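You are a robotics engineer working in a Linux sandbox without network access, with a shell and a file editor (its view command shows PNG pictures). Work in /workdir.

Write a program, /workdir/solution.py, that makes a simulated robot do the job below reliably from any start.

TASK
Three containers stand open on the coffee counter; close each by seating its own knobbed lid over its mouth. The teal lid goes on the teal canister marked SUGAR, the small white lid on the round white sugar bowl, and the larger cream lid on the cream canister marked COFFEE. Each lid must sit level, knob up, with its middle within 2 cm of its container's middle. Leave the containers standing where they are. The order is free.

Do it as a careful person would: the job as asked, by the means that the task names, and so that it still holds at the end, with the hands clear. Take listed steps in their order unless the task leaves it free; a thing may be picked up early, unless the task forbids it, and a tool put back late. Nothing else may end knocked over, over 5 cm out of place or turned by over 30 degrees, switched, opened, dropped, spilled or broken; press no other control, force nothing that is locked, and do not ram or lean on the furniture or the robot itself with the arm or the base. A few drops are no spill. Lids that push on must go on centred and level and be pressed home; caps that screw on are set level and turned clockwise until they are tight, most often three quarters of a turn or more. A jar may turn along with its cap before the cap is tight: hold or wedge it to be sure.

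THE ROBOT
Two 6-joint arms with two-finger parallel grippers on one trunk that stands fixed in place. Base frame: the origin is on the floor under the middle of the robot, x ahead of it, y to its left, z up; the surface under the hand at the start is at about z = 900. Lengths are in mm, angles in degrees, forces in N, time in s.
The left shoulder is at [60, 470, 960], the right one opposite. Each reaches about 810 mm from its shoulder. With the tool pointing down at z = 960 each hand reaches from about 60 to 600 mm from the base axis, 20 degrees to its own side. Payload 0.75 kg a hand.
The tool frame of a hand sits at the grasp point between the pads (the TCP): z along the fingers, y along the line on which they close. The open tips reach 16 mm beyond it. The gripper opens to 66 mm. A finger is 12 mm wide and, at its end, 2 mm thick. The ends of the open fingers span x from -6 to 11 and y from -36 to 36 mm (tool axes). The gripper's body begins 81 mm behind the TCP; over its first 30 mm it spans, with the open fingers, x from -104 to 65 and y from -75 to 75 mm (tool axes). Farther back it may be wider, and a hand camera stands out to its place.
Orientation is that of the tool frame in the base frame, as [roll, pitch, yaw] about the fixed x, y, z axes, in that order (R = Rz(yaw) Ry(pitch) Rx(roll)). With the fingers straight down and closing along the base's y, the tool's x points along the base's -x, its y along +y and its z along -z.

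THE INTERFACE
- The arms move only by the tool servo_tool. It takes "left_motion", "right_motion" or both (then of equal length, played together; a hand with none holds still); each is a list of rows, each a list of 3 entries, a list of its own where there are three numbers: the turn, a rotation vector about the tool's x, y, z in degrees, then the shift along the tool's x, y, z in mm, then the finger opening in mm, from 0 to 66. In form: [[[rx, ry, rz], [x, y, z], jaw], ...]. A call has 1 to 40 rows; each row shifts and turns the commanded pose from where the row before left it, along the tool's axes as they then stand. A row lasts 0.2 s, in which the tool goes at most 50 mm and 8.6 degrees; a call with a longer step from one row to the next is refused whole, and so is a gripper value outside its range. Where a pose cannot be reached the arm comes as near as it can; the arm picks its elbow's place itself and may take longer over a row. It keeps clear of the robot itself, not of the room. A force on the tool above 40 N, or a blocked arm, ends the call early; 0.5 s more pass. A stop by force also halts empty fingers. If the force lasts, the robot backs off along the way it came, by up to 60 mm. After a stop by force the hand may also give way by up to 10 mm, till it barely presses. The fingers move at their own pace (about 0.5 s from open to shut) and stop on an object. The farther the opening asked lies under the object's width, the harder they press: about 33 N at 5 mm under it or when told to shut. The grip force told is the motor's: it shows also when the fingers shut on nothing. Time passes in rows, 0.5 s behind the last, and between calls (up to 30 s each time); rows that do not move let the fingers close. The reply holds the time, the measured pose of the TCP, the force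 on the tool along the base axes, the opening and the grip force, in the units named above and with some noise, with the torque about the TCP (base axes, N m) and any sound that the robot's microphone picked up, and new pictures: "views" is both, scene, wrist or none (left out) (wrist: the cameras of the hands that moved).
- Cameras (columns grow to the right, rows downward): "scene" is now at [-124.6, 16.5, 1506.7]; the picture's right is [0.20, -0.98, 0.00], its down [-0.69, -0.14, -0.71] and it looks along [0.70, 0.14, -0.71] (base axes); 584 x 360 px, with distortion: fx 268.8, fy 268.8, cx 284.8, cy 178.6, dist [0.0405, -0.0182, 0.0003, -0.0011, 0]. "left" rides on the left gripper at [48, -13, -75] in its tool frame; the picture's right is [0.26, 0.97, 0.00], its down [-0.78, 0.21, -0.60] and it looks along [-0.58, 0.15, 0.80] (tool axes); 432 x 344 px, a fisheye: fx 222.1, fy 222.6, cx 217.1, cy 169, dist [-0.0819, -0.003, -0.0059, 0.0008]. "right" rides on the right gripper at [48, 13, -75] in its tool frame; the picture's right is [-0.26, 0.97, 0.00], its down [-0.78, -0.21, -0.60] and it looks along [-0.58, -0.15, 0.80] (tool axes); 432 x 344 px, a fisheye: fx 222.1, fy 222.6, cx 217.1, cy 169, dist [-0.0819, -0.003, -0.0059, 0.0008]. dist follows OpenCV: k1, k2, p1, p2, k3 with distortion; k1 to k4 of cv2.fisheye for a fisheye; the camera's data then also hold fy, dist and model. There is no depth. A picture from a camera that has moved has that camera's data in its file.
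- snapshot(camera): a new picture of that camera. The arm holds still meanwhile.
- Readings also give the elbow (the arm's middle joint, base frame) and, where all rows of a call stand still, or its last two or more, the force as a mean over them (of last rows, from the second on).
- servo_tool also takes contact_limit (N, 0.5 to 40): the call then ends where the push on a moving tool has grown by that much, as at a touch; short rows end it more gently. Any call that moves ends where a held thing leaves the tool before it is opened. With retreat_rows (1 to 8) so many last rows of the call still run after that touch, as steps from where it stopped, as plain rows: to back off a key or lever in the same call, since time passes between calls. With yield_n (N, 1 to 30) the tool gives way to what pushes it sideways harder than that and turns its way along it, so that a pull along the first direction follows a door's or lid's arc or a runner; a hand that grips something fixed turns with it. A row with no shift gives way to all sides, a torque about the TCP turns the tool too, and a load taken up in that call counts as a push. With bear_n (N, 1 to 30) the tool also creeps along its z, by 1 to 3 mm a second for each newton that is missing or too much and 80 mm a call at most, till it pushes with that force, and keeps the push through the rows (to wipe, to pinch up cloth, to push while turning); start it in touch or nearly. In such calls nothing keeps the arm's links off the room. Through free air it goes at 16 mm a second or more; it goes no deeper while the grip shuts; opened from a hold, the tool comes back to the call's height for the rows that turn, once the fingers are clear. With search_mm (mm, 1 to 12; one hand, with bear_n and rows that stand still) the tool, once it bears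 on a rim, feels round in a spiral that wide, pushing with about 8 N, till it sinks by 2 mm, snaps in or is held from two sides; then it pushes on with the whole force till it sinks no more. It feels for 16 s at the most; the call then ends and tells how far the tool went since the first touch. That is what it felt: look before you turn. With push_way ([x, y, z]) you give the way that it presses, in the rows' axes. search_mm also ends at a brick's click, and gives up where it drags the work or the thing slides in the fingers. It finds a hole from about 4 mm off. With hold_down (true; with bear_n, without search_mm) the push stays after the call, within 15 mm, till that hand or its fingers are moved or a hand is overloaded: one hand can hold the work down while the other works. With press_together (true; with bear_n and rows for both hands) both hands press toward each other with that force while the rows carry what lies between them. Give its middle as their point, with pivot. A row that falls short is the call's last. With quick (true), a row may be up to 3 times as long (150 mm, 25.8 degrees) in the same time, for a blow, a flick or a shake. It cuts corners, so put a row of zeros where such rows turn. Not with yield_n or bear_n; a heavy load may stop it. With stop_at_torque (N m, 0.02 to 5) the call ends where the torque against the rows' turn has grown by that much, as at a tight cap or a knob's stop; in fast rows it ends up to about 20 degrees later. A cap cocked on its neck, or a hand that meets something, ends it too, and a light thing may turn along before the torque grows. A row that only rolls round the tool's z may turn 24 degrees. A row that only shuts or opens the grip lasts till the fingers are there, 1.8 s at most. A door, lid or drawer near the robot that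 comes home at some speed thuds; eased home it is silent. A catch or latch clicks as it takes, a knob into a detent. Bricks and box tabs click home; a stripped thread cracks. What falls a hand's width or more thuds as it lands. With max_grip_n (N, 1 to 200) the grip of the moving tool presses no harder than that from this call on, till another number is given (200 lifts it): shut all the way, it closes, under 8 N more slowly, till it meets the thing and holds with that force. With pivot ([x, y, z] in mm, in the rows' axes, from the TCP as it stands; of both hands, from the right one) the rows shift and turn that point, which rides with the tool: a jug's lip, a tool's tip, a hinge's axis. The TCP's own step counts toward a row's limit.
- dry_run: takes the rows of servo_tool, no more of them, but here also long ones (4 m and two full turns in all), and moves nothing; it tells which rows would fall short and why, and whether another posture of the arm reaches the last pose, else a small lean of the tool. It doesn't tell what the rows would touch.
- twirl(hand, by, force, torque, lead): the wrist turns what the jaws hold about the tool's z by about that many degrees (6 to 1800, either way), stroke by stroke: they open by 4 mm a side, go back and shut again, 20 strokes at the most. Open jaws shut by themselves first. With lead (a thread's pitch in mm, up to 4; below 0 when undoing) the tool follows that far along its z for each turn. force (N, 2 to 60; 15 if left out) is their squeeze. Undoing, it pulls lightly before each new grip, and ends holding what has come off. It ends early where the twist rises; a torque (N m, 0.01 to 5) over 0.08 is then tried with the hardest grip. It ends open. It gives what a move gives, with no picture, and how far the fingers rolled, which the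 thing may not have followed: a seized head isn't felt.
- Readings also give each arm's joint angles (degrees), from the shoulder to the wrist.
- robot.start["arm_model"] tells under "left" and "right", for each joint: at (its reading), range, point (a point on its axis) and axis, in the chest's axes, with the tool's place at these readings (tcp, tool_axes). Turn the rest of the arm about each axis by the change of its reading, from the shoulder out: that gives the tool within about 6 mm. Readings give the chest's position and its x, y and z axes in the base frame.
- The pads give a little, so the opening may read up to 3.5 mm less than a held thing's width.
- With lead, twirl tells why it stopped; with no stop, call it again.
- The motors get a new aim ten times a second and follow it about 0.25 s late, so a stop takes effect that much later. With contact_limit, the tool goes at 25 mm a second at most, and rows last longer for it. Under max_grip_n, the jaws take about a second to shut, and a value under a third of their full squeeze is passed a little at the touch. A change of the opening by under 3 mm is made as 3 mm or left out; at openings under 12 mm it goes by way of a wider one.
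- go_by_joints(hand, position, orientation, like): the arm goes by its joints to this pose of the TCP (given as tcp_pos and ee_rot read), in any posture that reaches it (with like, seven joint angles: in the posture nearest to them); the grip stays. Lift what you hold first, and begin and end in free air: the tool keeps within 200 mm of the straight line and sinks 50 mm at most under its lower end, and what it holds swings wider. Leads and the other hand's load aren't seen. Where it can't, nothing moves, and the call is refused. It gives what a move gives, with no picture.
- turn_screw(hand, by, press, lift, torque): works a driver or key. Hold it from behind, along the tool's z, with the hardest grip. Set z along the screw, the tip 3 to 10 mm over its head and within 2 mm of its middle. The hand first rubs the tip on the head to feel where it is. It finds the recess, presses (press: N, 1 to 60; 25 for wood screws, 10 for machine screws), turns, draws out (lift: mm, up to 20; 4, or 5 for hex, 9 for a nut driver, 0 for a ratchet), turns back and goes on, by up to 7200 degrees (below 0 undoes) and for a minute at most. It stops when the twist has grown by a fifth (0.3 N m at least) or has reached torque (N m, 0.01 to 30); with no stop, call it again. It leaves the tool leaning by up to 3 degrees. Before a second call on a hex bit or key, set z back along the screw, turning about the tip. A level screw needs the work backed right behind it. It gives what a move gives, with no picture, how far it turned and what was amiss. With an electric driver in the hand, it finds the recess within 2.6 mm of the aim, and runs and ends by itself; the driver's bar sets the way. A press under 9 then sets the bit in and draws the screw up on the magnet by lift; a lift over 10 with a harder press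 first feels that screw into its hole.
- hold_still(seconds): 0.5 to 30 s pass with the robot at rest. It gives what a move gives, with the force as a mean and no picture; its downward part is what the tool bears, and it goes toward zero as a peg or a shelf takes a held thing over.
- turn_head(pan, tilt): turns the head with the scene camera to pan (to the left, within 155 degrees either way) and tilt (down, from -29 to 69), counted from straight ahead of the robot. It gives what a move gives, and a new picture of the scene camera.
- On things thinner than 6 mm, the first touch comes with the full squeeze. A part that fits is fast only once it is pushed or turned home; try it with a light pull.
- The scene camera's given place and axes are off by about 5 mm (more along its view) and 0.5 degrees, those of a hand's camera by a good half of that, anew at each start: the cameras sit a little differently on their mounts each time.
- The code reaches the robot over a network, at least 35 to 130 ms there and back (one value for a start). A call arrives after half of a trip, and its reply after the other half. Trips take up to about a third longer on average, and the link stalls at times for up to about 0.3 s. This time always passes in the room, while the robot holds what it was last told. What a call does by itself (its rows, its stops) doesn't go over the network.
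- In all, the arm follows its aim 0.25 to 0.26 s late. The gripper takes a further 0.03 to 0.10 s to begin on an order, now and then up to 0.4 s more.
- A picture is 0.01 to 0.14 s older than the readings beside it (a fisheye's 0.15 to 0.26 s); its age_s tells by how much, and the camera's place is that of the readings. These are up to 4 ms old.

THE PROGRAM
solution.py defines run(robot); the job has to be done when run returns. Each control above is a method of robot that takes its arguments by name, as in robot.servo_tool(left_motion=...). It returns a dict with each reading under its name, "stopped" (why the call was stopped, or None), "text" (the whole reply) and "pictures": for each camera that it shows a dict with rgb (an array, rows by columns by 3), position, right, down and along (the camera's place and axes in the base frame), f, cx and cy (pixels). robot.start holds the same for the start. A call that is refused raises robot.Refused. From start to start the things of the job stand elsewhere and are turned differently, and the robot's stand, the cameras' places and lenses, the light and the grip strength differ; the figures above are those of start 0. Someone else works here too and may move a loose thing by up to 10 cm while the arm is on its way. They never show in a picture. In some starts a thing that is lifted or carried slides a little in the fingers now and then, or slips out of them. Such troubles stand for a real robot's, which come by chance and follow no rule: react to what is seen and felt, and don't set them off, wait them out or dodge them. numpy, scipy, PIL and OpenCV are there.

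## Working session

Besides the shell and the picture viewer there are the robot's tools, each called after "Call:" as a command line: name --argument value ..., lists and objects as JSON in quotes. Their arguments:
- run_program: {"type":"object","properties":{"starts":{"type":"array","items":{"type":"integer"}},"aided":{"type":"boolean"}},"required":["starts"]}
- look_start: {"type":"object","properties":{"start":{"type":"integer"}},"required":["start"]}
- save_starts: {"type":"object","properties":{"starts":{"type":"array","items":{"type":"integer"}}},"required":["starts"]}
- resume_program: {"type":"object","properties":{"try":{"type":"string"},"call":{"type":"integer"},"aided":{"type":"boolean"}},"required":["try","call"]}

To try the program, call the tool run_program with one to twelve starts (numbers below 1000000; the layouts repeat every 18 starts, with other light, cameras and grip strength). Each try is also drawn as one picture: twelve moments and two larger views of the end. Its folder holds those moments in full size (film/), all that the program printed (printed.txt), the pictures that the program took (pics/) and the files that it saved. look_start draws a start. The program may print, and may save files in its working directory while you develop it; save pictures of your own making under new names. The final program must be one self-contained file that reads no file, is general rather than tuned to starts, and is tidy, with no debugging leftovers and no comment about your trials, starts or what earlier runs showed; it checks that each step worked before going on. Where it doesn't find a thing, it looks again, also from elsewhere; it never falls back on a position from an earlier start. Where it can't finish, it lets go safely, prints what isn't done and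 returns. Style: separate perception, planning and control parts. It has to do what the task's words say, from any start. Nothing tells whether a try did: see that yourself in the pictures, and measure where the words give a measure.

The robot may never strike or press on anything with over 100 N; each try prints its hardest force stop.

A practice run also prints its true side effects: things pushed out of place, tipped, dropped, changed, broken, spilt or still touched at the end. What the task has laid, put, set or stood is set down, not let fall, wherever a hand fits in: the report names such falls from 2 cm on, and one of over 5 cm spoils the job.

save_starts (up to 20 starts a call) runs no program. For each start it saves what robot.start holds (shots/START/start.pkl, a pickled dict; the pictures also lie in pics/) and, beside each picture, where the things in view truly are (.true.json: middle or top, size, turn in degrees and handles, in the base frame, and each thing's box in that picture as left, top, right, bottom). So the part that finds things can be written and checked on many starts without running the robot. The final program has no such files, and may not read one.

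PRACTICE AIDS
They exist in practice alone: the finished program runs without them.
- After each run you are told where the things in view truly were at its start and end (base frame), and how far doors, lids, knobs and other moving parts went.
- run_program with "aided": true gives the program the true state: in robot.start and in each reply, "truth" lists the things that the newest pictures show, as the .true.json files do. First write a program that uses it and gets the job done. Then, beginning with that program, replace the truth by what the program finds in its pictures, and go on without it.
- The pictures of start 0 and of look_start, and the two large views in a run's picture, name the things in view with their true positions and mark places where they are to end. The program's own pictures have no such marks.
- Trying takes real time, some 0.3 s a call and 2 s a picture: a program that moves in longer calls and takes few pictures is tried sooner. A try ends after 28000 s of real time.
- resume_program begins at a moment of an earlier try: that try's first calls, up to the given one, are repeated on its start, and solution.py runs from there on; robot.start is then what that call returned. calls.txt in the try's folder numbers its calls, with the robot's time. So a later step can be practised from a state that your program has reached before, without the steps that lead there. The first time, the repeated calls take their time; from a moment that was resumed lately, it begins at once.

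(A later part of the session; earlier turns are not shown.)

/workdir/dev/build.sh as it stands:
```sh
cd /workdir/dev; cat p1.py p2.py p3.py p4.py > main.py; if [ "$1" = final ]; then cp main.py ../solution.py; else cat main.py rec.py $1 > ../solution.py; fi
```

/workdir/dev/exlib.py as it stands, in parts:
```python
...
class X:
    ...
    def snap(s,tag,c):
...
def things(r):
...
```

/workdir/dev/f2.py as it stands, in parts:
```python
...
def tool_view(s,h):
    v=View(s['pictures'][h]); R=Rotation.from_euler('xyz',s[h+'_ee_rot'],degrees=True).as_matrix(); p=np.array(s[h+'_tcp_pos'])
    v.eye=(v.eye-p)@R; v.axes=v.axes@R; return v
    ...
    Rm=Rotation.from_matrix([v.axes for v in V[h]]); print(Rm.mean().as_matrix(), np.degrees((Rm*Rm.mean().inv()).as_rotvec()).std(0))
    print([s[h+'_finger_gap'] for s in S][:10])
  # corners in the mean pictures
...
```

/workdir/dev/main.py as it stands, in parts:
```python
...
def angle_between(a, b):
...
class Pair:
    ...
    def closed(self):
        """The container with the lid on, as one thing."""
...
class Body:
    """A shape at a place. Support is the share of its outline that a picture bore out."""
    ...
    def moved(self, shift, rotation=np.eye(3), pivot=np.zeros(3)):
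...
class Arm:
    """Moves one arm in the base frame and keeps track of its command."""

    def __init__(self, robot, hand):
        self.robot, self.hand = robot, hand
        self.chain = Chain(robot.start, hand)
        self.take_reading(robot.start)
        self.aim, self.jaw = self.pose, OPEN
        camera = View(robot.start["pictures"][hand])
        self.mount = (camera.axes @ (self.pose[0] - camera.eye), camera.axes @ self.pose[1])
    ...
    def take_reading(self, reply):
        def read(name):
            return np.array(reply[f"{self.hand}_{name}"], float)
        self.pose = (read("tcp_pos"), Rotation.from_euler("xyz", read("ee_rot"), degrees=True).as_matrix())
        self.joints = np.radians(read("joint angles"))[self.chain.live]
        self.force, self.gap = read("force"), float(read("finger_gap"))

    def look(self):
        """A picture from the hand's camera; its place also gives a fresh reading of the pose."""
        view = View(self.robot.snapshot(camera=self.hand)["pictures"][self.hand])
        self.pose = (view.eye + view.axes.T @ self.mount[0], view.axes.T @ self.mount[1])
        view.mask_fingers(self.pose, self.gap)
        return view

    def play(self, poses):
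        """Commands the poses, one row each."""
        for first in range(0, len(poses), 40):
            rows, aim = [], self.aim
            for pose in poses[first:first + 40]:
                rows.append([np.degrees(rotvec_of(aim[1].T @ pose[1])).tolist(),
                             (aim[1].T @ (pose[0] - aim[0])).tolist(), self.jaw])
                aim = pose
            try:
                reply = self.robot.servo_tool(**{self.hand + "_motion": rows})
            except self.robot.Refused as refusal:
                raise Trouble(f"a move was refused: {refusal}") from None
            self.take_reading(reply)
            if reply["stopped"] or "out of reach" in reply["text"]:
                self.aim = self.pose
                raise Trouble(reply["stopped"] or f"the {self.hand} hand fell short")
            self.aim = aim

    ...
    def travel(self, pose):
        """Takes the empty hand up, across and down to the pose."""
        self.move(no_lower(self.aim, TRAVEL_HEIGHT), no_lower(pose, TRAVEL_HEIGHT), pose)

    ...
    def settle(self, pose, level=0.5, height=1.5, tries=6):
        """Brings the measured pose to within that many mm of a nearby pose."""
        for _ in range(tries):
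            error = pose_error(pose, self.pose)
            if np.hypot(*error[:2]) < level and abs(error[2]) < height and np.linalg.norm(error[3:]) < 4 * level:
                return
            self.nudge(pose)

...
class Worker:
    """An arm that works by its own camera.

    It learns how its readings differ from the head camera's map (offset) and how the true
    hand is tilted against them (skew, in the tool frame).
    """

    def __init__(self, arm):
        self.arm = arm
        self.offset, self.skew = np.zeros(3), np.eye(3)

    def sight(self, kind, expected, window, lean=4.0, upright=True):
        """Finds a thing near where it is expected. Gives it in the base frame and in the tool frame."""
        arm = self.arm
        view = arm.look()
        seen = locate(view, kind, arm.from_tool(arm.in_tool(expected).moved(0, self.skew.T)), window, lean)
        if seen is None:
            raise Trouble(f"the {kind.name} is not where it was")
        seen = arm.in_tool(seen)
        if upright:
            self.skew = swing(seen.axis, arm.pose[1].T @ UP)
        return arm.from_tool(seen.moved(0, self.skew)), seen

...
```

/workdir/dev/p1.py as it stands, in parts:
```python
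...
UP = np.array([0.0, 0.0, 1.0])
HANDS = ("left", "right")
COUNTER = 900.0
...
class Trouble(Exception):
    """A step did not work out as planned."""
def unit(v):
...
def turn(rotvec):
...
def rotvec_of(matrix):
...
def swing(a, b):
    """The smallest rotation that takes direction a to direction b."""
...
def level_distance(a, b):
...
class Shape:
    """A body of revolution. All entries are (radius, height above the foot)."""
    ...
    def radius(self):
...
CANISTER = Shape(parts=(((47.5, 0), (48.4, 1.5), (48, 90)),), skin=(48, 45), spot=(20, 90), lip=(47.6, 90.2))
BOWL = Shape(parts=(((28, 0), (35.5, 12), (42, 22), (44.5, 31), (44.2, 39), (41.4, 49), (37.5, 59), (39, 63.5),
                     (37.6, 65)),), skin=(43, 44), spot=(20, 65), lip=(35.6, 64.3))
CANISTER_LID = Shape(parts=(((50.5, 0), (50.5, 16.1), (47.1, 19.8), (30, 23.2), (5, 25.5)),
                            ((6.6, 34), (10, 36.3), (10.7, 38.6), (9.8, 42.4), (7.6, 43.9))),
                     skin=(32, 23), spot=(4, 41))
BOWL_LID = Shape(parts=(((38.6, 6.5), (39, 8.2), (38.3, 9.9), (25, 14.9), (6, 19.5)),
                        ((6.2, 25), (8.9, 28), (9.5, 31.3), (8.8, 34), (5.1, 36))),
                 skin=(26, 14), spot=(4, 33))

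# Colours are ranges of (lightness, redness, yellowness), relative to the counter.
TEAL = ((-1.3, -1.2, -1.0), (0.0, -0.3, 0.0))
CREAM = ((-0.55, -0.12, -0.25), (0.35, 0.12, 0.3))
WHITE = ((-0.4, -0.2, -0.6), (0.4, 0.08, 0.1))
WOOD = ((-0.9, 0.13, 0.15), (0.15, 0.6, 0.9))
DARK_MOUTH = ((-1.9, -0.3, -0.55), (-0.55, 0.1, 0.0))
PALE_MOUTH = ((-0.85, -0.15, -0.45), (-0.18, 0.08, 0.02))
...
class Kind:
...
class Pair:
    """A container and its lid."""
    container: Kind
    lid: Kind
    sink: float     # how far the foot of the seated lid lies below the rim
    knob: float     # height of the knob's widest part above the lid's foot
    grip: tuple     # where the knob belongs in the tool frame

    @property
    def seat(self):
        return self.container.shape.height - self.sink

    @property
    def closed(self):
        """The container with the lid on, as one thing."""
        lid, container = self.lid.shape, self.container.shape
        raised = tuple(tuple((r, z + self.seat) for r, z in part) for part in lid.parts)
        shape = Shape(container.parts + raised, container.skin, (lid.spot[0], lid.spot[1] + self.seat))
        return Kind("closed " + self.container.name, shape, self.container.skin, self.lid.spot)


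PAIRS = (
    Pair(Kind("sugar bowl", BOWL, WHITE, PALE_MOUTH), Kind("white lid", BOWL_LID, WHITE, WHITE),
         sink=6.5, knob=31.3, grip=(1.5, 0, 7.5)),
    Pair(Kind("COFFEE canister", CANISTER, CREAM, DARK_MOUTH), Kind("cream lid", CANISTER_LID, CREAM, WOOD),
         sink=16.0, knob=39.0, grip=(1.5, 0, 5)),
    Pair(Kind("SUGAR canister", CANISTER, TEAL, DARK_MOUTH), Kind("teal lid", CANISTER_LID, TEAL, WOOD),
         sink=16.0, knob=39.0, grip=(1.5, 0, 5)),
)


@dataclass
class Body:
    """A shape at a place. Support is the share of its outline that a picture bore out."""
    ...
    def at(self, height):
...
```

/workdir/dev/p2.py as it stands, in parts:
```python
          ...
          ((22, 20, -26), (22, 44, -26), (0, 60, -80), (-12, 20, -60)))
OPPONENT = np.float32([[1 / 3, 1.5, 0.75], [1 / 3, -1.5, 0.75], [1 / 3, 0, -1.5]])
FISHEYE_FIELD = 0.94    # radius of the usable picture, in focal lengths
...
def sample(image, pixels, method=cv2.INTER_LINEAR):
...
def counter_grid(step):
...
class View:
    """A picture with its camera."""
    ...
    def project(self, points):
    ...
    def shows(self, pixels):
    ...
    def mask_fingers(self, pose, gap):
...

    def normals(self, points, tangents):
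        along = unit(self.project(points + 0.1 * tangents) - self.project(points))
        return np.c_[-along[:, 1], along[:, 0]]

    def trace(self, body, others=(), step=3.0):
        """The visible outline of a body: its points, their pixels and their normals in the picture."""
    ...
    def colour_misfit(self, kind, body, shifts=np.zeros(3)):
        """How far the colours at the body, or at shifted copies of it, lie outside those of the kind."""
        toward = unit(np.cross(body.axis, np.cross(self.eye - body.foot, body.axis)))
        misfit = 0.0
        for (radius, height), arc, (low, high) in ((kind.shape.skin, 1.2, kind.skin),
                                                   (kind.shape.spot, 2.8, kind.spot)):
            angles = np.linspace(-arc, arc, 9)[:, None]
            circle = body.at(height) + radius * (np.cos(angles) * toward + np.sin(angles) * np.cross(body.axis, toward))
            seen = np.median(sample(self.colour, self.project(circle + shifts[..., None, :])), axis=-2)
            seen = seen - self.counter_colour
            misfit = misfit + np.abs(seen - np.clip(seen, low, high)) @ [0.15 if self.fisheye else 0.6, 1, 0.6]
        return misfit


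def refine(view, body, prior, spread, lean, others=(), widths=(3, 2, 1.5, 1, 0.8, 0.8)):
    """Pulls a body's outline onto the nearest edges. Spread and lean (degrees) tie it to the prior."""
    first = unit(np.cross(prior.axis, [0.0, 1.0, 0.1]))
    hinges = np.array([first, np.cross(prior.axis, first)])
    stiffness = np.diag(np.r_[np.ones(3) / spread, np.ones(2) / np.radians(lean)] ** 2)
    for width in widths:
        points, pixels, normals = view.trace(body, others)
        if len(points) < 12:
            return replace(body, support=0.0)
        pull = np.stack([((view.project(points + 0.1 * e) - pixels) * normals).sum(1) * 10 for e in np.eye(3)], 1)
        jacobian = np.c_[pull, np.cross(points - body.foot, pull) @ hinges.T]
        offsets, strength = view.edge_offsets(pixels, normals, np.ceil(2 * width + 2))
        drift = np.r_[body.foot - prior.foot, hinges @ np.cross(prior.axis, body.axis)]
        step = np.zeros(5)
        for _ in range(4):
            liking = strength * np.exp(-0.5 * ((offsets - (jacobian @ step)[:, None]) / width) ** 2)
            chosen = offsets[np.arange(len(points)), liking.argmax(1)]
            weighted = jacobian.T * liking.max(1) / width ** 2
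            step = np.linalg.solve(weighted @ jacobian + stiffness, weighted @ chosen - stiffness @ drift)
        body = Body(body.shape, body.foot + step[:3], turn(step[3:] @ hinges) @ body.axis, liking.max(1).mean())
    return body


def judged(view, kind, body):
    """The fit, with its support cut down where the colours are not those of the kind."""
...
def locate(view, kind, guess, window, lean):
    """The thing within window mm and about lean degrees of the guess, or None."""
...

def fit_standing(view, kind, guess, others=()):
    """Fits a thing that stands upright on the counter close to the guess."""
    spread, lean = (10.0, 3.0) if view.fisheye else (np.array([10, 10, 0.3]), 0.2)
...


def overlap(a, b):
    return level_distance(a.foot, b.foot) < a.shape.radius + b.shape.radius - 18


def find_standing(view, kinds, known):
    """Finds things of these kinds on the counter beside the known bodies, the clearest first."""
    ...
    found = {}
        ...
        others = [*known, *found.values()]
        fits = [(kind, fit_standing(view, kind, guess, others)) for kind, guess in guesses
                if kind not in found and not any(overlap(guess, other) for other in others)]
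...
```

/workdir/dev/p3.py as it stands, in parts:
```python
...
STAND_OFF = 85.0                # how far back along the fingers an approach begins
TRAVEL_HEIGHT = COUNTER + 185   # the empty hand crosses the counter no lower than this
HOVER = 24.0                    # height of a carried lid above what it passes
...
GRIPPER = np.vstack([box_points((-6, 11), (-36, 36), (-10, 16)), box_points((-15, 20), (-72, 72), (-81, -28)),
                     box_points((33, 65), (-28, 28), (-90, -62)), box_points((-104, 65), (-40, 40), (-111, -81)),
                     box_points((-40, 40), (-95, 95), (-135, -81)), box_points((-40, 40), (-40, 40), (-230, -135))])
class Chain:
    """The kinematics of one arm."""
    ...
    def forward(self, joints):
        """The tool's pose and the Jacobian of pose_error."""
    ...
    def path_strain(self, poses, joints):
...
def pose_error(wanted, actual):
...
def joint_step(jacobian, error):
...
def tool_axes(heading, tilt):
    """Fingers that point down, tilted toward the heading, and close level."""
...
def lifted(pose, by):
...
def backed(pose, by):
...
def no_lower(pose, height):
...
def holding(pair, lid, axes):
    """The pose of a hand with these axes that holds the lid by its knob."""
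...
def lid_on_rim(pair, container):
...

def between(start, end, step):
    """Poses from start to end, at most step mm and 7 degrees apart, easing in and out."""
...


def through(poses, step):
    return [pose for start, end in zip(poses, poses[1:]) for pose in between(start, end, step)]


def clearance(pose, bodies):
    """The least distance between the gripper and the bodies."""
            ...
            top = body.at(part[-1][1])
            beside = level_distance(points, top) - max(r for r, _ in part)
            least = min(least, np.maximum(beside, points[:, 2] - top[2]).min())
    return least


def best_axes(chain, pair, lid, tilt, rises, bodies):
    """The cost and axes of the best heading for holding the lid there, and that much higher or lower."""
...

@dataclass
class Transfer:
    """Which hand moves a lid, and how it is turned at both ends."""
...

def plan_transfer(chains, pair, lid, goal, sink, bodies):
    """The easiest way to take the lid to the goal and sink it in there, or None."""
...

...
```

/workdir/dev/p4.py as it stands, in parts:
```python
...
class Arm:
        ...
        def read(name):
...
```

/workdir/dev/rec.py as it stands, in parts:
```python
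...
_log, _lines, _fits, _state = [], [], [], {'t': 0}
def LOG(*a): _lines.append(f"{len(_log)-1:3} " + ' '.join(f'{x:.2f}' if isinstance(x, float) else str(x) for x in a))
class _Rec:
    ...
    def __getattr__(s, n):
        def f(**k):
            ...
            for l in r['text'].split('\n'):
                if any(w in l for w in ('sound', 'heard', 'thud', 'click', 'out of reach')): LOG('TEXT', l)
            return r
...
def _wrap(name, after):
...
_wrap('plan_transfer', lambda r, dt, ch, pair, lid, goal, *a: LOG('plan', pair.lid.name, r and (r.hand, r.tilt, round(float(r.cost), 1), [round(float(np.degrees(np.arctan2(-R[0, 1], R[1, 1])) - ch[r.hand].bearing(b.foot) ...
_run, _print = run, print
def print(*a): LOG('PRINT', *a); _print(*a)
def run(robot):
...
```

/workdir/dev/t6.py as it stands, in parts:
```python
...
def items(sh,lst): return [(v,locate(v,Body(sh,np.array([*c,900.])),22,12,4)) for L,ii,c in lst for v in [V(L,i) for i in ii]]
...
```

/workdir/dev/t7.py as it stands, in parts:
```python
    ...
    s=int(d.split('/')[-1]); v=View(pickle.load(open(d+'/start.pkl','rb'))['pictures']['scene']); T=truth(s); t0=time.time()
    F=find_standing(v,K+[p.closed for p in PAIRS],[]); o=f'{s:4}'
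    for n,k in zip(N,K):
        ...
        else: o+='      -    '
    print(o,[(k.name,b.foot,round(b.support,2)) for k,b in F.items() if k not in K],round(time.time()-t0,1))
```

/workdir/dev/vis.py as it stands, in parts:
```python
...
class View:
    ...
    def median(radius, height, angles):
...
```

View /tmp/a.png

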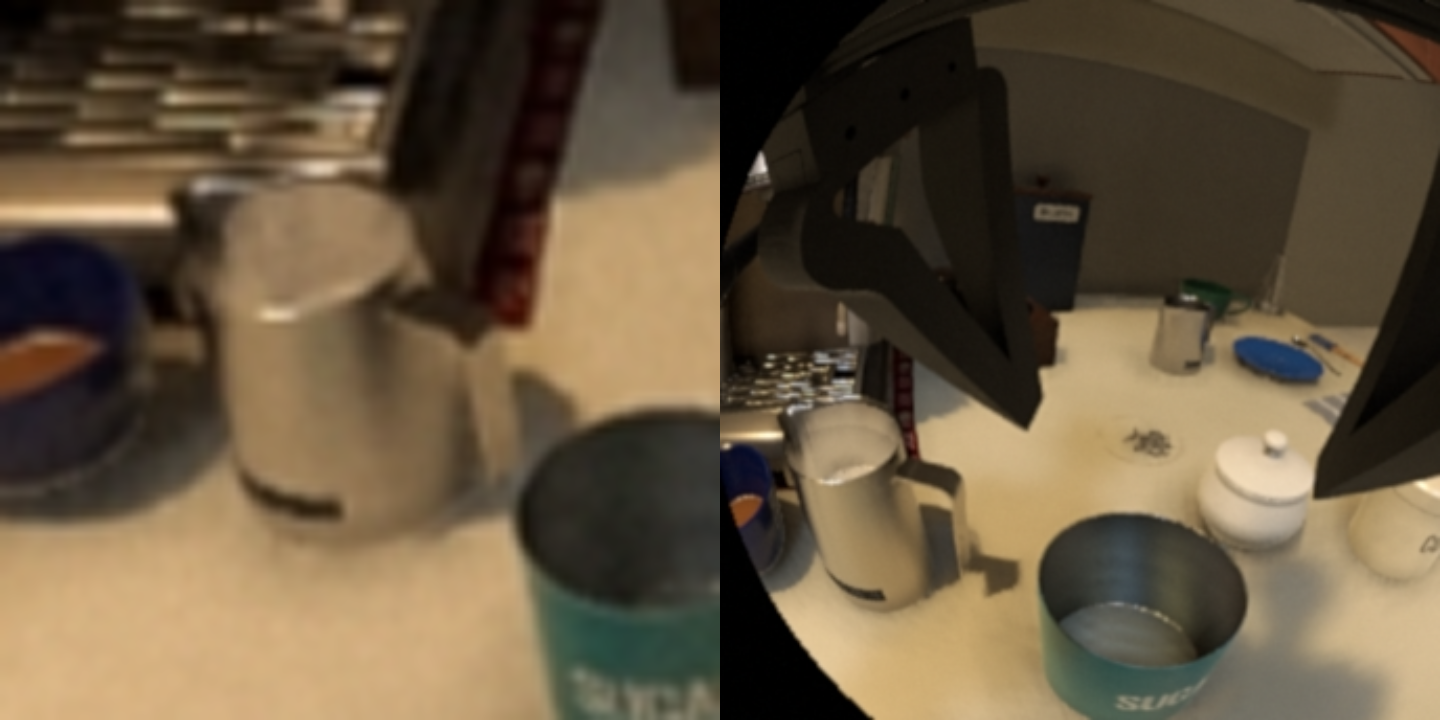

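```bash
cd /workdir/dev && python3 - <<'E'
import re
def sub(fn,a,b):
    s=open(fn).read(); assert s.count(a)==1,(fn,a,s.count(a)); open(fn,'w').write(s.replace(a,b))
open('ed.py','w').write('''def sub(fn,a,b):
    s=open(fn).read(); assert s.count(a)==1,(fn,a,s.count(a)); open(fn,'w').write(s.replace(a,b))
def cut(fn,a,z,b):
    s=open(fn).read(); assert s.count(a)==1,(fn,a,s.count(a)); i=s.index(a); j=s.index(z,i+1) if z else len(s); open(fn,'w').write(s[:i]+b+s[j:])
''')
from ed import *
sub('p1.py','''                 skin=(26, 14), spot=(4, 33))
''','''                 skin=(26, 14), spot=(4, 33))
JUG = Shape(parts=(((42, 0), (44, 6), (34, 110)),), skin=(40, 50), spot=(15, 110), lip=(33.5, 110.2))
JUG_WITH_HANDLE = replace(JUG, parts=(((82, 0), (82, 97)), ((48, 97), (48, 110))))
''')
sub('p1.py','''DARK_MOUTH =''','''STEEL = ((-1.2, -0.15, -0.35), (0.0, 0.15, 0.2))
DARK_MOUTH =''')
sub('p1.py','''    grip: tuple     # where the knob belongs in the tool frame
''','''    grip: tuple     # where the knob belongs in the tool frame
    snaps: bool     # whether the lid has to be pressed home
''')
cut('p1.py','PAIRS = (','@dataclass','''PAIRS = (
    Pair(Kind("sugar bowl", BOWL, WHITE, PALE_MOUTH), Kind("white lid", BOWL_LID, WHITE, WHITE),
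         sink=6.0, knob=31.3, grip=(3.5, 0, 9.0), snaps=False),
    Pair(Kind("COFFEE canister", CANISTER, CREAM, DARK_MOUTH), Kind("cream lid", CANISTER_LID, CREAM, WOOD),
         sink=13.7, knob=39.0, grip=(3.5, 0, 8.5), snaps=True),
    Pair(Kind("SUGAR canister", CANISTER, TEAL, DARK_MOUTH), Kind("teal lid", CANISTER_LID, TEAL, WOOD),
         sink=13.7, knob=39.0, grip=(3.5, 0, 8.5), snaps=True),
)
MILK_JUG = Kind("milk jug", JUG, STEEL, STEEL)


''')
sub('p2.py','''OPPONENT =''','''# The outline of a finger's end as the hand's camera sees it, counted in the same way.
FINGER_END = ((-9.2, 0, -25), (-1.4, 0, 16), (9.6, -0.9, 16), (14.8, 12.9, -12))
OPPONENT =''')
sub('p2.py','''            seen = np.median(sample(self.colour, self.project(circle + shifts[..., None, :])), axis=-2)
            seen = seen - self.counter_colour
''','''            pixels = self.project(circle + shifts[..., None, :])
            seen = sample(self.colour, pixels) - self.counter_colour
            seen = np.median(np.where(self.shows(pixels)[..., None], seen, np.add(low, high) / 2), axis=-2)
''')
sub('p2.py','''    def normals(self''','''    def mask_hull(self, points):
        cv2.fillConvexPoly(self.clear, cv2.convexHull(np.round(self.project(points)).astype(np.int32)), 0)

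    def normals(self''')
sub('p2.py','''def refine(view''','''def finger_shift(view, pose, gap):
    """How far, in the tool frame, the dark fingers appear from where the camera's data put them."""
    corners, counts = np.array(FINGER_END) + [0, gap / 2, 0], (14, 6, 12)
    points = np.vstack([np.linspace(a, b, 2 * n + 1)[1::2] for a, b, n in zip(corners, corners[1:], counts)])
    tangents = np.repeat(unit(np.diff(corners, axis=0)), counts, axis=0)
    points = np.vstack([points, points * [1, -1, 1]]) @ pose[1].T + pose[0]
    outward = view.normals(points, np.vstack([-tangents, tangents * [1, -1, 1]]) @ pose[1].T)
    lightness, shift = np.sqrt(view.rgb.mean(-1)), np.zeros(3)
    for step, reach in ((2.0, 4.0), (0.7, 2.0), (0.2, 1.2)):
        shifts = shift + step * np.array(list(itertools.product(range(-5, 6), repeat=3)))
        pixels = view.project(points + (shifts @ pose[1].T)[:, None])
        contrast = sample(lightness, pixels + reach * outward) - sample(lightness, pixels - reach * outward)
        shift = shifts[np.tanh(contrast / 4).mean(1).argmax()]
    return shift


def refine(view''')
cut('p2.py','def fit_standing','def overlap','''def fit_standing(view, guess, others=()):
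    """Fits a thing that stands upright on the counter close to the guess."""
    body = refine(view, guess, guess, 10.0, 3.0 if view.fisheye else 0.2, others, widths=(1.5, 1, 0.8))
    sight = body.foot - view.eye
    return replace(body, foot=body.foot + sight * (COUNTER - body.foot[2]) / sight[2], axis=UP)


''')
sub('p2.py','fits = [(kind, fit_standing(view, kind, guess, others)) for','fits = [(kind, judged(view, kind, fit_standing(view, guess, others))) for')
open('p2.py','a').write('''
def has_moved(view, body, others):
    """Whether a thing on the counter is seen to have left its place."""
    if len(view.trace(body, others)[0]) < 16:
        return False
    fit = fit_standing(view, body, others)
    return fit.support < 0.3 or level_distance(fit.foot, body.foot) > 6


def bare_spots(view, radius):
    """Places where the picture shows nothing but counter within the radius."""
    grid = counter_grid(4.0)
    pixels = view.project(grid)
    plain = np.all(np.abs(sample(view.colour, pixels) - view.counter_colour) < (0.45, 0.08, 0.16), axis=-1)
    plain &= view.shows(pixels) & (np.linalg.norm(sample(view.edges, pixels), axis=-1) < 0.9)
    room = 4.0 * cv2.distanceTransform(np.pad(plain, 1).astype(np.uint8), cv2.DIST_L2, 5)[1:-1, 1:-1]
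    return grid[::5, ::5][room[::5, ::5] > radius]

''')
cut('p3.py','def plan_transfer',None,'''def beside(lid, bodies):
    """The bodies other than one that the lid lies on."""
    return [body for body in bodies if level_distance(body.foot, lid.foot) > body.shape.radius]


def plan_transfer(chains, pair, lid, goal, bodies):
    """The easiest way to take the lid to the goal and sink it in there, or None."""
    best = Transfer("", 0, None, None, np.inf)
    for tilt, hand in itertools.product((30, 36, 24, 42, 18, 48, 54, 10, 60, 66), HANDS):
        cost = ((tilt - 30) / 16) ** 2
        if cost < best.cost:
            place_cost, place = best_axes(chains[hand], pair, goal, tilt, (HOVER, -pair.sink), beside(goal, bodies))
            if cost + place_cost < best.cost:
                rises = (0, goal.foot[2] + HOVER - lid.foot[2])
                pick_cost, pick = best_axes(chains[hand], pair, lid, tilt, rises, beside(lid, bodies))
                if cost + place_cost + pick_cost < best.cost:
                    best = Transfer(hand, tilt, pick, place, cost + place_cost + pick_cost)
    return best if best.hand else None


def passing_cost(poses, held, bodies):
    """How much the held lid (given in the tool frame) hangs over the bodies; inf if it would graze one."""
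    feet = np.array([position + axes @ held.foot for position, axes in poses])
    cost = 0.0
    for body, part in ((body, part) for body in bodies for part in body.shape.parts):
        over = max(r for r, _ in part) + held.shape.radius + 15 - level_distance(feet, body.foot)
        if np.any(feet[over > 0, 2] < body.at(part[-1][1])[2] + HOVER - 8):
            return np.inf
        cost += max(0.0, over.max())
    return cost


def plan_carry(chain, joints, start, end, held, bodies):
    """Waypoints that take the held lid up, round or over the bodies, and to the end."""
    start = (start[0], swing(start[1] @ held.axis, end[1] @ held.axis) @ start[1])
    floor = max(start[0][2], end[0][2])
    across = unit(np.cross(UP, end[0] - start[0]))
    routes = []
    for detour, rise, short in itertools.product((0, 40, -40, 90, -90, 150, -150), range(0, 151, 15), (0, 0.25)):
        middle = part_way(start, end, 0.5)
        corners = [(middle[0] + detour * across, middle[1])] if detour else []
        route = [no_lower(pose, floor + rise) for pose in (start, *corners, part_way(start, end, 1 - short))] + [end]
        poses = through(route, 25.0)
        routes.append((abs(detour) / 4 + rise + 20 * short + passing_cost(poses, held, bodies), route, poses))
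    for cost, route, poses in sorted(routes, key=lambda entry: entry[0]):
        if cost < np.inf and min(clearance(pose, bodies) for pose in poses) > 8:
            if chain.path_strain(route[:1] + poses, joints) < np.inf:
                return route
    raise Trouble("there is no free way to carry the lid")

''')
cut('p3.py','def between(','def through','''def placing(held, goal, axes):
    """The pose, with about these axes, that puts the held lid (given in the tool frame) at the goal."""
    level = swing(axes @ held.axis, goal.axis) @ axes
    return goal.foot - level @ held.foot, level


def part_way(start, end, share):
    return start[0] + share * (end[0] - start[0]), turn(share * rotvec_of(end[1] @ start[1].T)) @ start[1]


def between(start, end, step):
    """Poses from start to end, at most step mm and 7 degrees apart, easing in and out."""
    twist = np.degrees(np.linalg.norm(rotvec_of(end[1] @ start[1].T)))
    count = int(1.5 * max(np.linalg.norm(end[0] - start[0]) / step, twist / 7)) + 1
    shares = np.arange(1, count + 1) / count
    return [part_way(start, end, share) for share in shares ** 2 * (3 - 2 * shares)]


''')
sub('p3.py','''            beside = level_distance(points, top) - max(r for r, _ in part)
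            least = min(least, np.maximum(beside,''','''            aside = level_distance(points, top) - max(r for r, _ in part)
            least = min(least, np.maximum(aside,''')
sub('t7.py','K+[p.closed for p in PAIRS]','K+[MILK_JUG]')
sub('t7.py','round(time.time()-t0,1))',"[t['centre'] for t in T if 'milk' in t['name']],round(time.time()-t0,1))")
E
python3 t7.py
```

```text
   0      -      0.83/  2   0.79/  3   0.76/  6   0.52/  3   0.88/  4  [('milk jug', array([ 552.74, -287.91,  900.  ]), np.float64(0.55))] [[565.0, 286.0, 955.0]] 2.4
   1  0.83/  6   0.79/  4   0.68/152!  0.64/  6   0.64/  8   0.89/  5  [('milk jug', array([472.65,  68.79, 900.  ]), np.float64(0.6))] [[565.0, 287.0, 955.0]] 2.4
  10  0.85/  3   0.79/  2   0.83/  4   0.74/  5   0.66/  4   0.89/  4  [('milk jug', array([ 490.75, -181.54,  900.  ]), np.float64(0.64))] [[515.0, 286.0, 955.0]] 2.3
 101  0.75/ 16   0.76/ 14   0.82/ 15   0.70/ 12   0.90/ 13   0.91/ 11  [('milk jug', array([528.12, 190.12, 900.  ]), np.float64(0.7))] [] 2.3
 102  0.72/  8   0.74/281!  0.72/  9   0.56/ 11   0.66/ 10   0.91/ 11  [] [[565.0, 187.0, 955.0]] 2.1
  11  0.80/  5   0.82/  6   0.81/  6   0.65/  6   0.90/  5   0.88/  5  [('milk jug', array([519.66, 198.02, 900.  ]), np.float64(0.65))] [] 2.2
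 110  0.79/ 13   0.83/ 13   0.84/ 13   0.66/ 12   0.95/ 10   0.90/  8  [('milk jug', array([ 233.77, -166.78,  900.  ]), np.float64(0.62))] [[515.0, 187.0, 955.0]] 2.1
 119  0.73/ 11   0.73/ 11   0.74/ 10   0.62/  9   0.79/ 10   0.93/  8  [('milk jug', array([ 756.57, -186.25,  900.  ]), np.float64(0.71))] [[515.0, 187.0, 955.0]] 2.2
  12  0.78/  3   0.79/  2   0.82/  4   0.70/  5   0.85/  3   0.84/  4  [('milk jug', array([563.95, 188.61, 900.  ]), np.float64(0.7))] [[565.0, 187.0, 955.0]] 2.3
 128  0.76/  8   0.79/  7   0.85/  7   0.67/  6   0.92/  7   0.86/  8  [('milk jug', array([523.12, 199.99, 900.  ]), np.float64(0.64))] [] 2.3
  13  0.73/  1   0.82/  3   0.70/  3   0.65/  5   0.61/  1   0.88/  1  [('milk jug', array([ 716.05, -228.42,  900.  ]), np.float64(0.59))] [[565.0, 186.0, 955.0]] 2.3
 137  0.79/  6   0.79/  6   0.86/  5   0.73/  7   0.90/  7   0.85/  8  [('milk jug', array([518.06, 201.95, 900.  ]), np.float64(0.7))] [] 2.1
  14  0.56/299!  0.80/ 11   0.74/ 18   0.68/ 18   0.92/ 13   0.92/ 14  [('milk jug', array([471.63, -22.41, 900.  ]), np.float64(0.6))] [[565.0, 237.0, 955.0]] 2.2
 146  0.74/ 11   0.79/  7   0.85/ 10   0.69/ 12   0.91/ 10   0.88/ 12  [('milk jug', array([ 746.41, -178.94,  900.  ]), np.float64(0.66))] [[515.0, 186.0, 955.0]] 2.1
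  15  0.77/  5   0.86/  4   0.80/  8   0.73/ 10   0.80/  5   0.88/  4  [('milk jug', array([ 736.66, -141.43,  900.  ]), np.float64(0.63))] [[515.0, 236.0, 955.0]] 2.1
  16  0.70/ 14   0.81/  9   0.79/ 14   0.70/ 16   0.94/  9   0.89/  9  [('milk jug', array([564.68, 395.18, 900.  ]), np.float64(0.63))] [[565.0, 387.0, 955.0]] 2.3
  17  0.69/ 18   0.84/ 13   0.81/ 14   0.70/ 10   0.84/ 14   0.85/ 11  [('milk jug', array([ 765.42, -144.99,  900.  ]), np.float64(0.65))] [[515.0, 237.0, 955.0]] 2.3
   2  0.77/ 21   0.82/ 15   0.80/ 18   0.69/ 11   0.92/ 17   0.82/ 18  [('milk jug', array([539.11, 198.54, 900.  ]), np.float64(0.67))] [] 2.0
  20  0.73/ 22   0.80/ 16   0.84/ 19   0.67/ 13   0.93/ 17   0.92/ 18  [('milk jug', array([538.3 , 206.29, 900.  ]), np.float64(0.69))] [[515.0, 186.0, 955.0]] 2.0
  29  0.73/ 17   0.82/ 13   0.77/ 16   0.74/  8   0.89/ 14   0.82/ 13  [('milk jug', array([534.47, 200.84, 900.  ]), np.float64(0.67))] [] 2.1
   3  0.76/  6   0.81/  7   0.69/  7   0.66/  9   0.68/  6   0.85/  5  [] [[565.0, 187.0, 955.0]] 1.9
  30  0.69/  8   0.77/  6   0.80/  6   0.66/ 10       -      0.90/ 10  [('milk jug', array([460.39,  18.77, 900.  ]), np.float64(0.6))] [[565.0, 187.0, 955.0]] 1.9
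  38  0.77/  4   0.77/  6   0.86/  7   0.59/ 10   0.95/  4   0.93/  4  [('milk jug', array([ 734.32, -190.26,  900.  ]), np.float64(0.51))] [[515.0, 187.0, 955.0]] 1.9
   4  0.83/  4   0.88/  5   0.87/  7   0.67/ 11   0.67/  4   0.90/  4  [('milk jug', array([514.43, 244.55, 900.  ]), np.float64(0.61))] [[515.0, 237.0, 955.0]] 2.0
  47  0.75/  7   0.77/  9   0.61/  9   0.73/  7   0.91/  8   0.89/  5  [('milk jug', array([ 756.27, -190.84,  900.  ]), np.float64(0.68))] [[515.0, 186.0, 955.0]] 2.1
  48  0.76/ 10   0.80/ 10   0.57/ 61!  0.72/  8   0.80/  6   0.88/  5  [('milk jug', array([572.54, 189.43, 900.  ]), np.float64(0.67))] [[565.0, 187.0, 955.0]] 2.0
   5  0.85/  7   0.82/  4   0.79/  8   0.71/ 11       -      0.88/  5  [('milk jug', array([ 487.14, -281.84,  900.  ]), np.float64(0.55))] [[515.0, 237.0, 955.0]] 2.1
  56  0.71/  8   0.68/  4   0.84/  4   0.58/  3   0.91/  7   0.89/  8  [('milk jug', array([522.83, 184.3 , 900.  ]), np.float64(0.65))] [] 2.0
   6  0.83/  1   0.85/  5   0.73/  2   0.56/  4   0.56/  5   0.92/  8  [] [[515.0, 287.0, 955.0]] 2.0
  65  0.79/  7   0.81/  7   0.84/ 10   0.75/ 12   0.92/  6   0.87/  5  [('milk jug', array([512.08, 195.66, 900.  ]), np.float64(0.61))] [] 1.9
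  66  0.72/  8   0.75/  7   0.84/  8   0.65/  6   0.62/  6   0.87/  5  [('milk jug', array([ 575.82, -442.93,  900.  ]), np.float64(0.53))] [[565.0, 186.0, 955.0]] 1.9
   7  0.76/  8   0.82/  6   0.73/ 10   0.68/  3   0.91/  6   0.88/  5  [('milk jug', array([ 493.15, -269.8 ,  900.  ]), np.float64(0.55))] [[565.0, 236.0, 955.0]] 1.9
  74  0.81/ 13   0.81/  9   0.88/ 10   0.66/  7   0.94/  9   0.85/  9  [('milk jug', array([528.83, 197.06, 900.  ]), np.float64(0.63))] [] 1.9
   8      -      0.70/  1   0.52/  1   0.68/  6   0.74/  1   0.89/  1  [] [] 1.8
  83  0.76/  5   0.75/  7   0.81/  8   0.68/ 10   0.89/  5   0.93/  4  [('milk jug', array([ 740.06, -184.07,  900.  ]), np.float64(0.6))] [[515.0, 186.0, 955.0]] 1.9
  84  0.71/  8   0.69/ 12   0.68/ 15   0.57/ 19       -      0.86/  6  [] [[565.0, 187.0, 955.0]] 1.9
   9  0.80/ 13   0.86/ 15   0.81/ 14   0.68/ 12   0.92/ 13   0.87/ 13  [('milk jug', array([ 538.56, -334.64,  900.  ]), np.float64(0.61))] [[515.0, 236.0, 955.0]] 2.0
  92  0.71/ 15   0.76/  9   0.84/ 12   0.59/ 12   0.94/ 14   0.86/ 18  [('milk jug', array([503.04, 172.04, 900.  ]), np.float64(0.61))] [] 2.0
```

```bash
cd /workdir/dev && cat > p4.py <<'E'

# ----------------------------------------------------------------------------------------------
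# Control
# ----------------------------------------------------------------------------------------------

OPEN = 66.0
TOUCH = 4.0     # N beyond friction at which a lid counts as resting on something
PRESS = 27.0    # N beyond friction with which a lid is at most pressed home
TRIES = 6
# How far a joint's command must at least lead it, up and down, before friction lets it follow.
LEAD = np.radians([[0.12, 0.25, 0.25, 0.1, 0.1, 0.12], [0.12, 1.0, 0.4, 0.1, 0.2, 0.12]])
# Sideways shifts at which a lid is offered to the mouth, one after the other.
FEELERS = [(0, 0, 0)] + [(r * np.cos(a), r * np.sin(a), 0) for r, first in ((2.0, 0.0), (3.2, 1.05))
                         for a in first + 2.09 * np.arange(3)]


class Arm:
    """Moves one arm in the base frame and keeps track of its command."""

    def __init__(self, robot, hand):
        self.robot, self.hand = robot, hand
        self.chain = Chain(robot.start, hand)
        self.take_reading(robot.start)
        self.aim, self.jaw, self.aim_known = self.pose, OPEN, False
        camera = View(robot.start["pictures"][hand])
        self.mount = (camera.axes @ (self.pose[0] - camera.eye), camera.axes @ self.pose[1])
        self.mount_error = finger_shift(camera, self.pose, self.gap)
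        self.parked = (np.array([290.0, self.chain.shoulder[1], COUNTER + 230]), tool_axes(0, 20))

    def take_reading(self, reply):
        def read(name):
            return np.array(reply[f"{self.hand}_{name}"], float)
        self.pose = (read("tcp_pos"), Rotation.from_euler("xyz", read("ee_rot"), degrees=True).as_matrix())
        self.all_joints = read("joint angles")
        self.joints = np.radians(self.all_joints)[self.chain.live]
        self.force, self.gap = read("force"), float(read("finger_gap"))
        self.heard = str(reply.get("heard", ""))

    def look(self):
        """A picture from the hand's camera; its place also gives a fresh reading of the pose."""
        view = View(self.robot.snapshot(camera=self.hand)["pictures"][self.hand])
        self.pose = (view.eye + view.axes.T @ self.mount[0], view.axes.T @ self.mount[1])
        view.eye -= self.pose[1] @ self.mount_error
        view.mask_fingers(self.pose, self.gap)
        return view

    def command(self, control, aim, **arguments):
        """Makes one call that should leave the command at the aim."""
        try:
            reply = control(**arguments)
        except self.robot.Refused as refusal:
            raise Trouble(f"a move was refused: {refusal}") from None
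        self.take_reading(reply)
        if reply["stopped"] or "out of reach" in reply["text"]:
            self.aim, self.aim_known = self.pose, False
            raise Trouble(reply["stopped"] or f"the {self.hand} hand fell short")
        self.aim = aim

    def play(self, poses):
        """Commands the poses, one row each."""
        for first in range(0, len(poses), 40):
            chunk = poses[first:first + 40]
            rows = [[np.degrees(rotvec_of(a[1].T @ b[1])).tolist(), (a[1].T @ (b[0] - a[0])).tolist(), self.jaw]
                    for a, b in zip([self.aim] + chunk, chunk)]
            self.command(self.robot.servo_tool, chunk[-1], **{self.hand + "_motion": rows})

    def move(self, *waypoints, step=35.0):
        self.play(through([self.aim, *waypoints], step) + [waypoints[-1]])

    def travel(self, pose):
        """Takes the empty hand up, across and down to the pose."""
        self.move(*plan_travel(self.aim, pose))

    def park(self):
        """Takes the empty hand out of the way. A move to an absolute pose makes the command known."""
        if np.linalg.norm(self.aim[0] - self.parked[0]) > 1:
            self.travel(self.parked)
        if not self.aim_known:
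            self.command(self.robot.go_by_joints, self.parked, hand=self.hand, position=self.parked[0].tolist(),
                         orientation=Rotation.from_matrix(self.parked[1]).as_euler("xyz", degrees=True).tolist(),
                         like=self.all_joints.tolist())
            self.aim_known = True

    def led(self, pose):
        """The command for a nearby pose, with each joint leading by what its friction needs."""
        jacobian = self.chain.forward(self.joints)[1]
        way = joint_step(jacobian, pose_error(pose, self.pose))
        lead = joint_step(jacobian, pose_error(self.aim, self.pose))
        needed = np.where(way > 0, np.maximum(lead, LEAD[0]), np.minimum(lead, -LEAD[1]))
        matters = np.abs(way) * np.linalg.norm(jacobian, axis=0) > 0.35
        offset = jacobian @ np.where(matters, needed, 0.8 * lead)
        return pose[0] + offset[:3], turn(offset[3:] / 200) @ pose[1]

    def nudge(self, pose):
        self.move(self.led(pose), step=6.0)

    def settle(self, pose, level=0.5, height=1.5, tries=6):
        """Brings the measured pose to within that many mm of a nearby pose."""
        for _ in range(tries):
            error = pose_error(pose, self.pose)
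            if np.hypot(*error[:2]) < level and abs(error[2]) < height and np.linalg.norm(error[3:]) < 4 * level:
                return
            self.nudge(pose)

    def lower(self, pose, push, friction=None):
        """Goes down the upright through the pose, to its height or till it bears with that push or hears a snap.

        Returns the force that was read in free descent.
        """
        for _ in range(30):
            height = self.pose[0][2]
            if height < pose[0][2]:
                break
            self.nudge(lifted(pose, height - 4 - pose[0][2]))
            if friction is None or (height - self.pose[0][2] > 2.5 and self.force[2] < 16):
                friction = max(self.force[2], 5.0)
            if self.force[2] > friction + push or np.linalg.norm(self.force) > 35 or "snap" in self.heard:
                break
        return friction

    def set_jaw(self, opening):
        self.jaw = opening
        self.play([self.aim] * 2)

    def in_tool(self, body):
        return body.moved(-self.pose[0], self.pose[1].T, self.pose[0])

    def from_tool(self, body):
        return body.moved(self.pose[0], self.pose[1])


class Worker:
    """An arm that works by its own camera.

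    It learns how its readings differ from the head camera's map (offset) and how the true hand is
    tilted against them (skew, in the tool frame). Held is the lid in its fingers, in the tool frame.
    """

    def __init__(self, arm):
        self.arm = arm
        self.offset, self.skew = np.zeros(3), np.eye(3)
        self.held = None

    def sight(self, kind, expected, window, lean=4.0):
        """Finds a thing near where it is expected. Gives it in the base frame and in the tool frame."""
        arm = self.arm
        view = arm.look()
        seen = locate(view, kind, arm.from_tool(arm.in_tool(expected).moved(0, self.skew.T)), window, lean)
        if seen is None:
            raise Trouble(f"the {kind.name} is not where it was")
        seen = arm.in_tool(seen)
        if angle_between(expected.axis, UP) < 0.1:
            self.skew = swing(seen.axis, arm.pose[1].T @ UP)
        return arm.from_tool(seen.moved(0, self.skew)), seen

    def survey(self, pair, container, axes):
        """Where the lid has to meet the rim, as measured from the pose that will put it there."""
        arm = self.arm
        body = container.moved(self.offset)
        arm.travel(backed(holding(pair, lid_on_rim(pair, body), axes), STAND_OFF))
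        for window, back in ((40, 25), (12, 0)):
            body, _ = self.sight(pair.container, body, window)
            arm.settle(backed(holding(pair, lid_on_rim(pair, body), axes), back), level=1.5, height=3)
        body, seen = self.sight(pair.container, body, 8)
        self.offset = body.top - container.top
        return lid_on_rim(pair, arm.from_tool(seen))

    def pick(self, pair, lid, axes):
        """Closes the fingers on the lid's knob."""
        arm = self.arm
        body = lid.moved(self.offset)
        arm.travel(backed(holding(pair, body, axes), STAND_OFF))
        body, seen = self.sight(pair.lid, body, 35)
        arm.settle(backed(holding(pair, body, axes), 28), level=2, height=3)
        body, seen = self.sight(pair.lid, body, 12)
        for back in (2.0, 0, 0, 0):
            miss = seen.at(pair.knob) - pair.grip
            if np.all(np.abs(miss) < (1.3, 2.0, 1.3)):
                break
            arm.settle(lifted((arm.pose[0] + arm.pose[1] @ self.skew @ miss, axes), back), 0.8, 1.0 + back, 3)
            body, seen = self.sight(pair.lid, body, 8)
        if np.linalg.norm(seen.at(pair.knob) - pair.grip) > 4:
            raise Trouble("the fingers do not get round the knob")
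        self.held = seen.moved(-seen.at(pair.knob) * [0, 1, 0])
        arm.set_jaw(0.0)
        self.check_hold(pair)

    def check_hold(self, pair):
        """Measures the lid in the fingers anew and tells how far it has slid."""
        arm = self.arm
        if arm.gap < 6:
            raise Trouble(f"the {pair.lid.name} is not in the fingers")
        view = arm.look()
        guess = arm.from_tool(self.held)
        seen = locate(view, pair.lid, guess, 8, 7) or locate(view, pair.lid, guess, 16, 21)
        if seen is None:
            raise Trouble(f"the {pair.lid.name} is not seen in the fingers")
        self.held = arm.in_tool(seen)
        return np.linalg.norm(seen.foot - guess.foot)

    def bring(self, pair, goal, axes, bodies):
        """Carries the held lid to just above the goal."""
        arm = self.arm
        route = plan_carry(arm.chain, arm.joints, lifted(arm.pose, HOVER),
                           lifted(placing(self.held, goal, axes), HOVER), self.held,
                           [body.moved(self.offset) for body in bodies])
        for leg in ([lifted(arm.pose, 15), route[0]], route[1:]):
            arm.move(*leg, step=25)
            self.check_hold(pair)

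    def seat(self, pair, rim, axes):
        """Lowers the hovering lid into the mouth and presses it home."""
        arm = self.arm
        for shift in FEELERS:
            goal = rim.moved(np.array(shift))
            arm.settle(lifted(placing(self.held, goal, axes), 11), level=1.5, height=4)
            for _ in range(3):
                arm.settle(lifted(placing(self.held, goal, axes), 4.5))
                if self.check_hold(pair) < 0.8:
                    break
            friction = arm.lower(lifted(placing(self.held, goal, axes), -pair.sink - 6), TOUCH)
            snapped = "snap" in arm.heard
            self.check_hold(pair)
            lid = arm.from_tool(self.held)
            proud = (lid.foot - rim.foot) @ rim.axis + pair.sink
            LOG('   proud', proud, angle_between(lid.axis, rim.axis), lid.foot - rim.at(-pair.sink), snapped)
            if proud < -4:
                raise Trouble(f"the {pair.container.name} is not under the lid")
            if proud < 0.4 * pair.sink and angle_between(lid.axis, rim.axis) < 3.5:
                if pair.snaps and not snapped:
                    arm.lower(lifted(arm.pose, -10), PRESS, friction)
                return
        raise Trouble(f"the {pair.lid.name} does not sink in")

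    def let_go(self):
        """Takes the weight off the lid, opens a little and rises clear before it opens fully."""
        arm = self.arm
        arm.move(lifted(arm.pose, 3))
        arm.set_jaw(min(OPEN, arm.gap + 12))
        self.held = None
        arm.move(lifted(arm.pose, 25), step=12)
        arm.jaw = OPEN

    def inspect(self, pair, rim, axes):
        """Checks from close by that the lid sits level, centred and all the way down."""
        self.arm.move(backed(holding(pair, rim, axes), 45))
        seated = rim.moved(-pair.sink * rim.axis)
        lid = locate(self.arm.look(), pair.lid, seated, 20, 8)
        LOG('   after', lid and (lid.foot - seated.foot, angle_between(lid.axis, rim.axis)))
        if not lid or abs((lid.foot - seated.foot) @ rim.axis) > 3 or angle_between(lid.axis, rim.axis) > 3.5:
            raise Trouble(f"the {pair.lid.name} does not sit right")

    def put_down(self, pair, spot, axes, bodies):
        """Sets the held lid on the counter."""
        goal = Body(pair.lid.shape, spot + self.offset, axes @ self.skew.T @ axes.T @ UP)
        self.bring(pair, goal, axes, bodies)
        self.arm.lower(lifted(placing(self.held, goal, axes), -20), TOUCH)


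class Job:
    """Keeps the head camera's map of the counter and closes the containers one by one."""

    def __init__(self, robot):
        self.robot = robot
        self.workers = {hand: Worker(Arm(robot, hand)) for hand in HANDS}
        self.chains = {hand: worker.arm.chain for hand, worker in self.workers.items()}
        self.things, self.closed = {}, set()

    def glance(self):
        """A picture from the head with the hands masked."""
        view = View(self.robot.turn_head(pan=0, tilt=46)["pictures"]["scene"])
        for worker in self.workers.values():
            view.mask_hull(GRIPPER @ worker.arm.pose[1].T + worker.arm.pose[0] - worker.offset)
        return view

    def look_round(self):
        for worker in self.workers.values():
            worker.arm.park()
        kinds = [kind for pair in PAIRS
                 for kind in ((pair.closed,) if pair in self.closed else (pair.container, pair.lid))]
        view = self.glance()
        self.things = find_standing(view, kinds, [])
        self.things.update(find_standing(view, [MILK_JUG], self.things.values()))

    def obstacles(self, pair):
        return [replace(body, shape=JUG_WITH_HANDLE) if kind == MILK_JUG else body
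                for kind, body in self.things.items() if kind != pair.lid]

    def close(self, pair):
        for kind in (pair.container, pair.lid):
            if kind not in self.things:
                raise Trouble(f"the {kind.name} is not found")
        lid, container, bodies = self.things[pair.lid], self.things[pair.container], self.obstacles(pair)
        plan = plan_transfer(self.chains, pair, lid, lid_on_rim(pair, container), bodies)
        if plan is None:
            raise Trouble(f"no hand can take the {pair.lid.name} to the {pair.container.name}")
        worker = self.workers[plan.hand]
        rim = worker.survey(pair, container, plan.place)
        try:
            worker.pick(pair, lid, plan.pick)
            worker.bring(pair, rim, plan.place, bodies)
            if has_moved(self.glance(), container, [*beside(container, self.things.values()),
                                                    worker.arm.from_tool(worker.held).moved(-worker.offset)]):
                raise Trouble(f"the {pair.container.name} has been moved")
            worker.seat(pair, rim, plan.place)
        except Trouble as trouble:
            LOG('trouble', trouble)
            if worker.held and worker.arm.gap > 6:
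                worker.put_down(pair, lid.foot, plan.pick, bodies)
            raise
        finally:
            if worker.held:
                worker.let_go()
        worker.inspect(pair, rim, plan.place)
        self.closed.add(pair)

    def run(self):
        tries = dict.fromkeys(PAIRS, 0)
        while True:
            self.look_round()
            waiting = [pair for pair in PAIRS if pair not in self.closed and tries[pair] < 3]
            if not waiting:
                return
            pair = min(waiting, key=lambda pair: tries[pair] // 2)
            tries[pair] += 1
            try:
                self.close(pair)
            except Trouble as trouble:
                print(f"{pair.container.name}: {trouble}")


def run(robot):
    Job(robot).run()
E
python3 - <<'E'
from ed import *
sub('p3.py','def passing_cost','''def plan_travel(start, end):
    """Waypoints that take the empty hand up and back, across and down to the end."""
    low = TRAVEL_HEIGHT - start[0][2]
    clear = [lifted(start, 15), no_lower(backed(start, min(low, 60)), TRAVEL_HEIGHT)] if low > 25 else []
    return clear + [no_lower(end, TRAVEL_HEIGHT), end]


def passing_cost''')
sub('rec.py',"_run, _print = run, print","""_aims = []
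_cmd = Arm.command
def _command(s, *a, **k):
    try: _cmd(s, *a, **k)
    finally: _aims.append((len(_log) - 1, s.hand, s.aim))
Arm.command = _command
_low, _nud = Arm.lower, Arm.nudge
def _lower(s, pose, *a, **k):
    def n(s, p): _nud(s, p); LOG('   down', s.pose[0] - pose[0], s.aim[0] - s.pose[0], s.force)
    Arm.nudge = n
    try: return _low(s, pose, *a, **k)
    finally: Arm.nudge = _nud
Arm.lower = _lower
_chk = Worker.check_hold
def _check(s, pair):
    r = _chk(s, pair); _lines[-1] += f' | knob {s.held.at(pair.knob)} gap {s.arm.gap}'; return r
Worker.check_hold = _check
_wrap('finger_shift', lambda r, *a: LOG('mount', r))
_wrap('has_moved', lambda r, dt, v, b, o: LOG('moved', r, len(v.trace(b, o)[0]), fit_standing(v, b, o).foot - b.foot, float(fit_standing(v, b, o).support)))
_run, _print = run, print""")
sub('rec.py',"def print(*a): LOG('PRINT', *a); _print(*a)","def print(*a): LOG('PRINT', *a); _print(*[str(x)[:110] for x in a])")
E
sh build.sh
```

```text
(no output)
```

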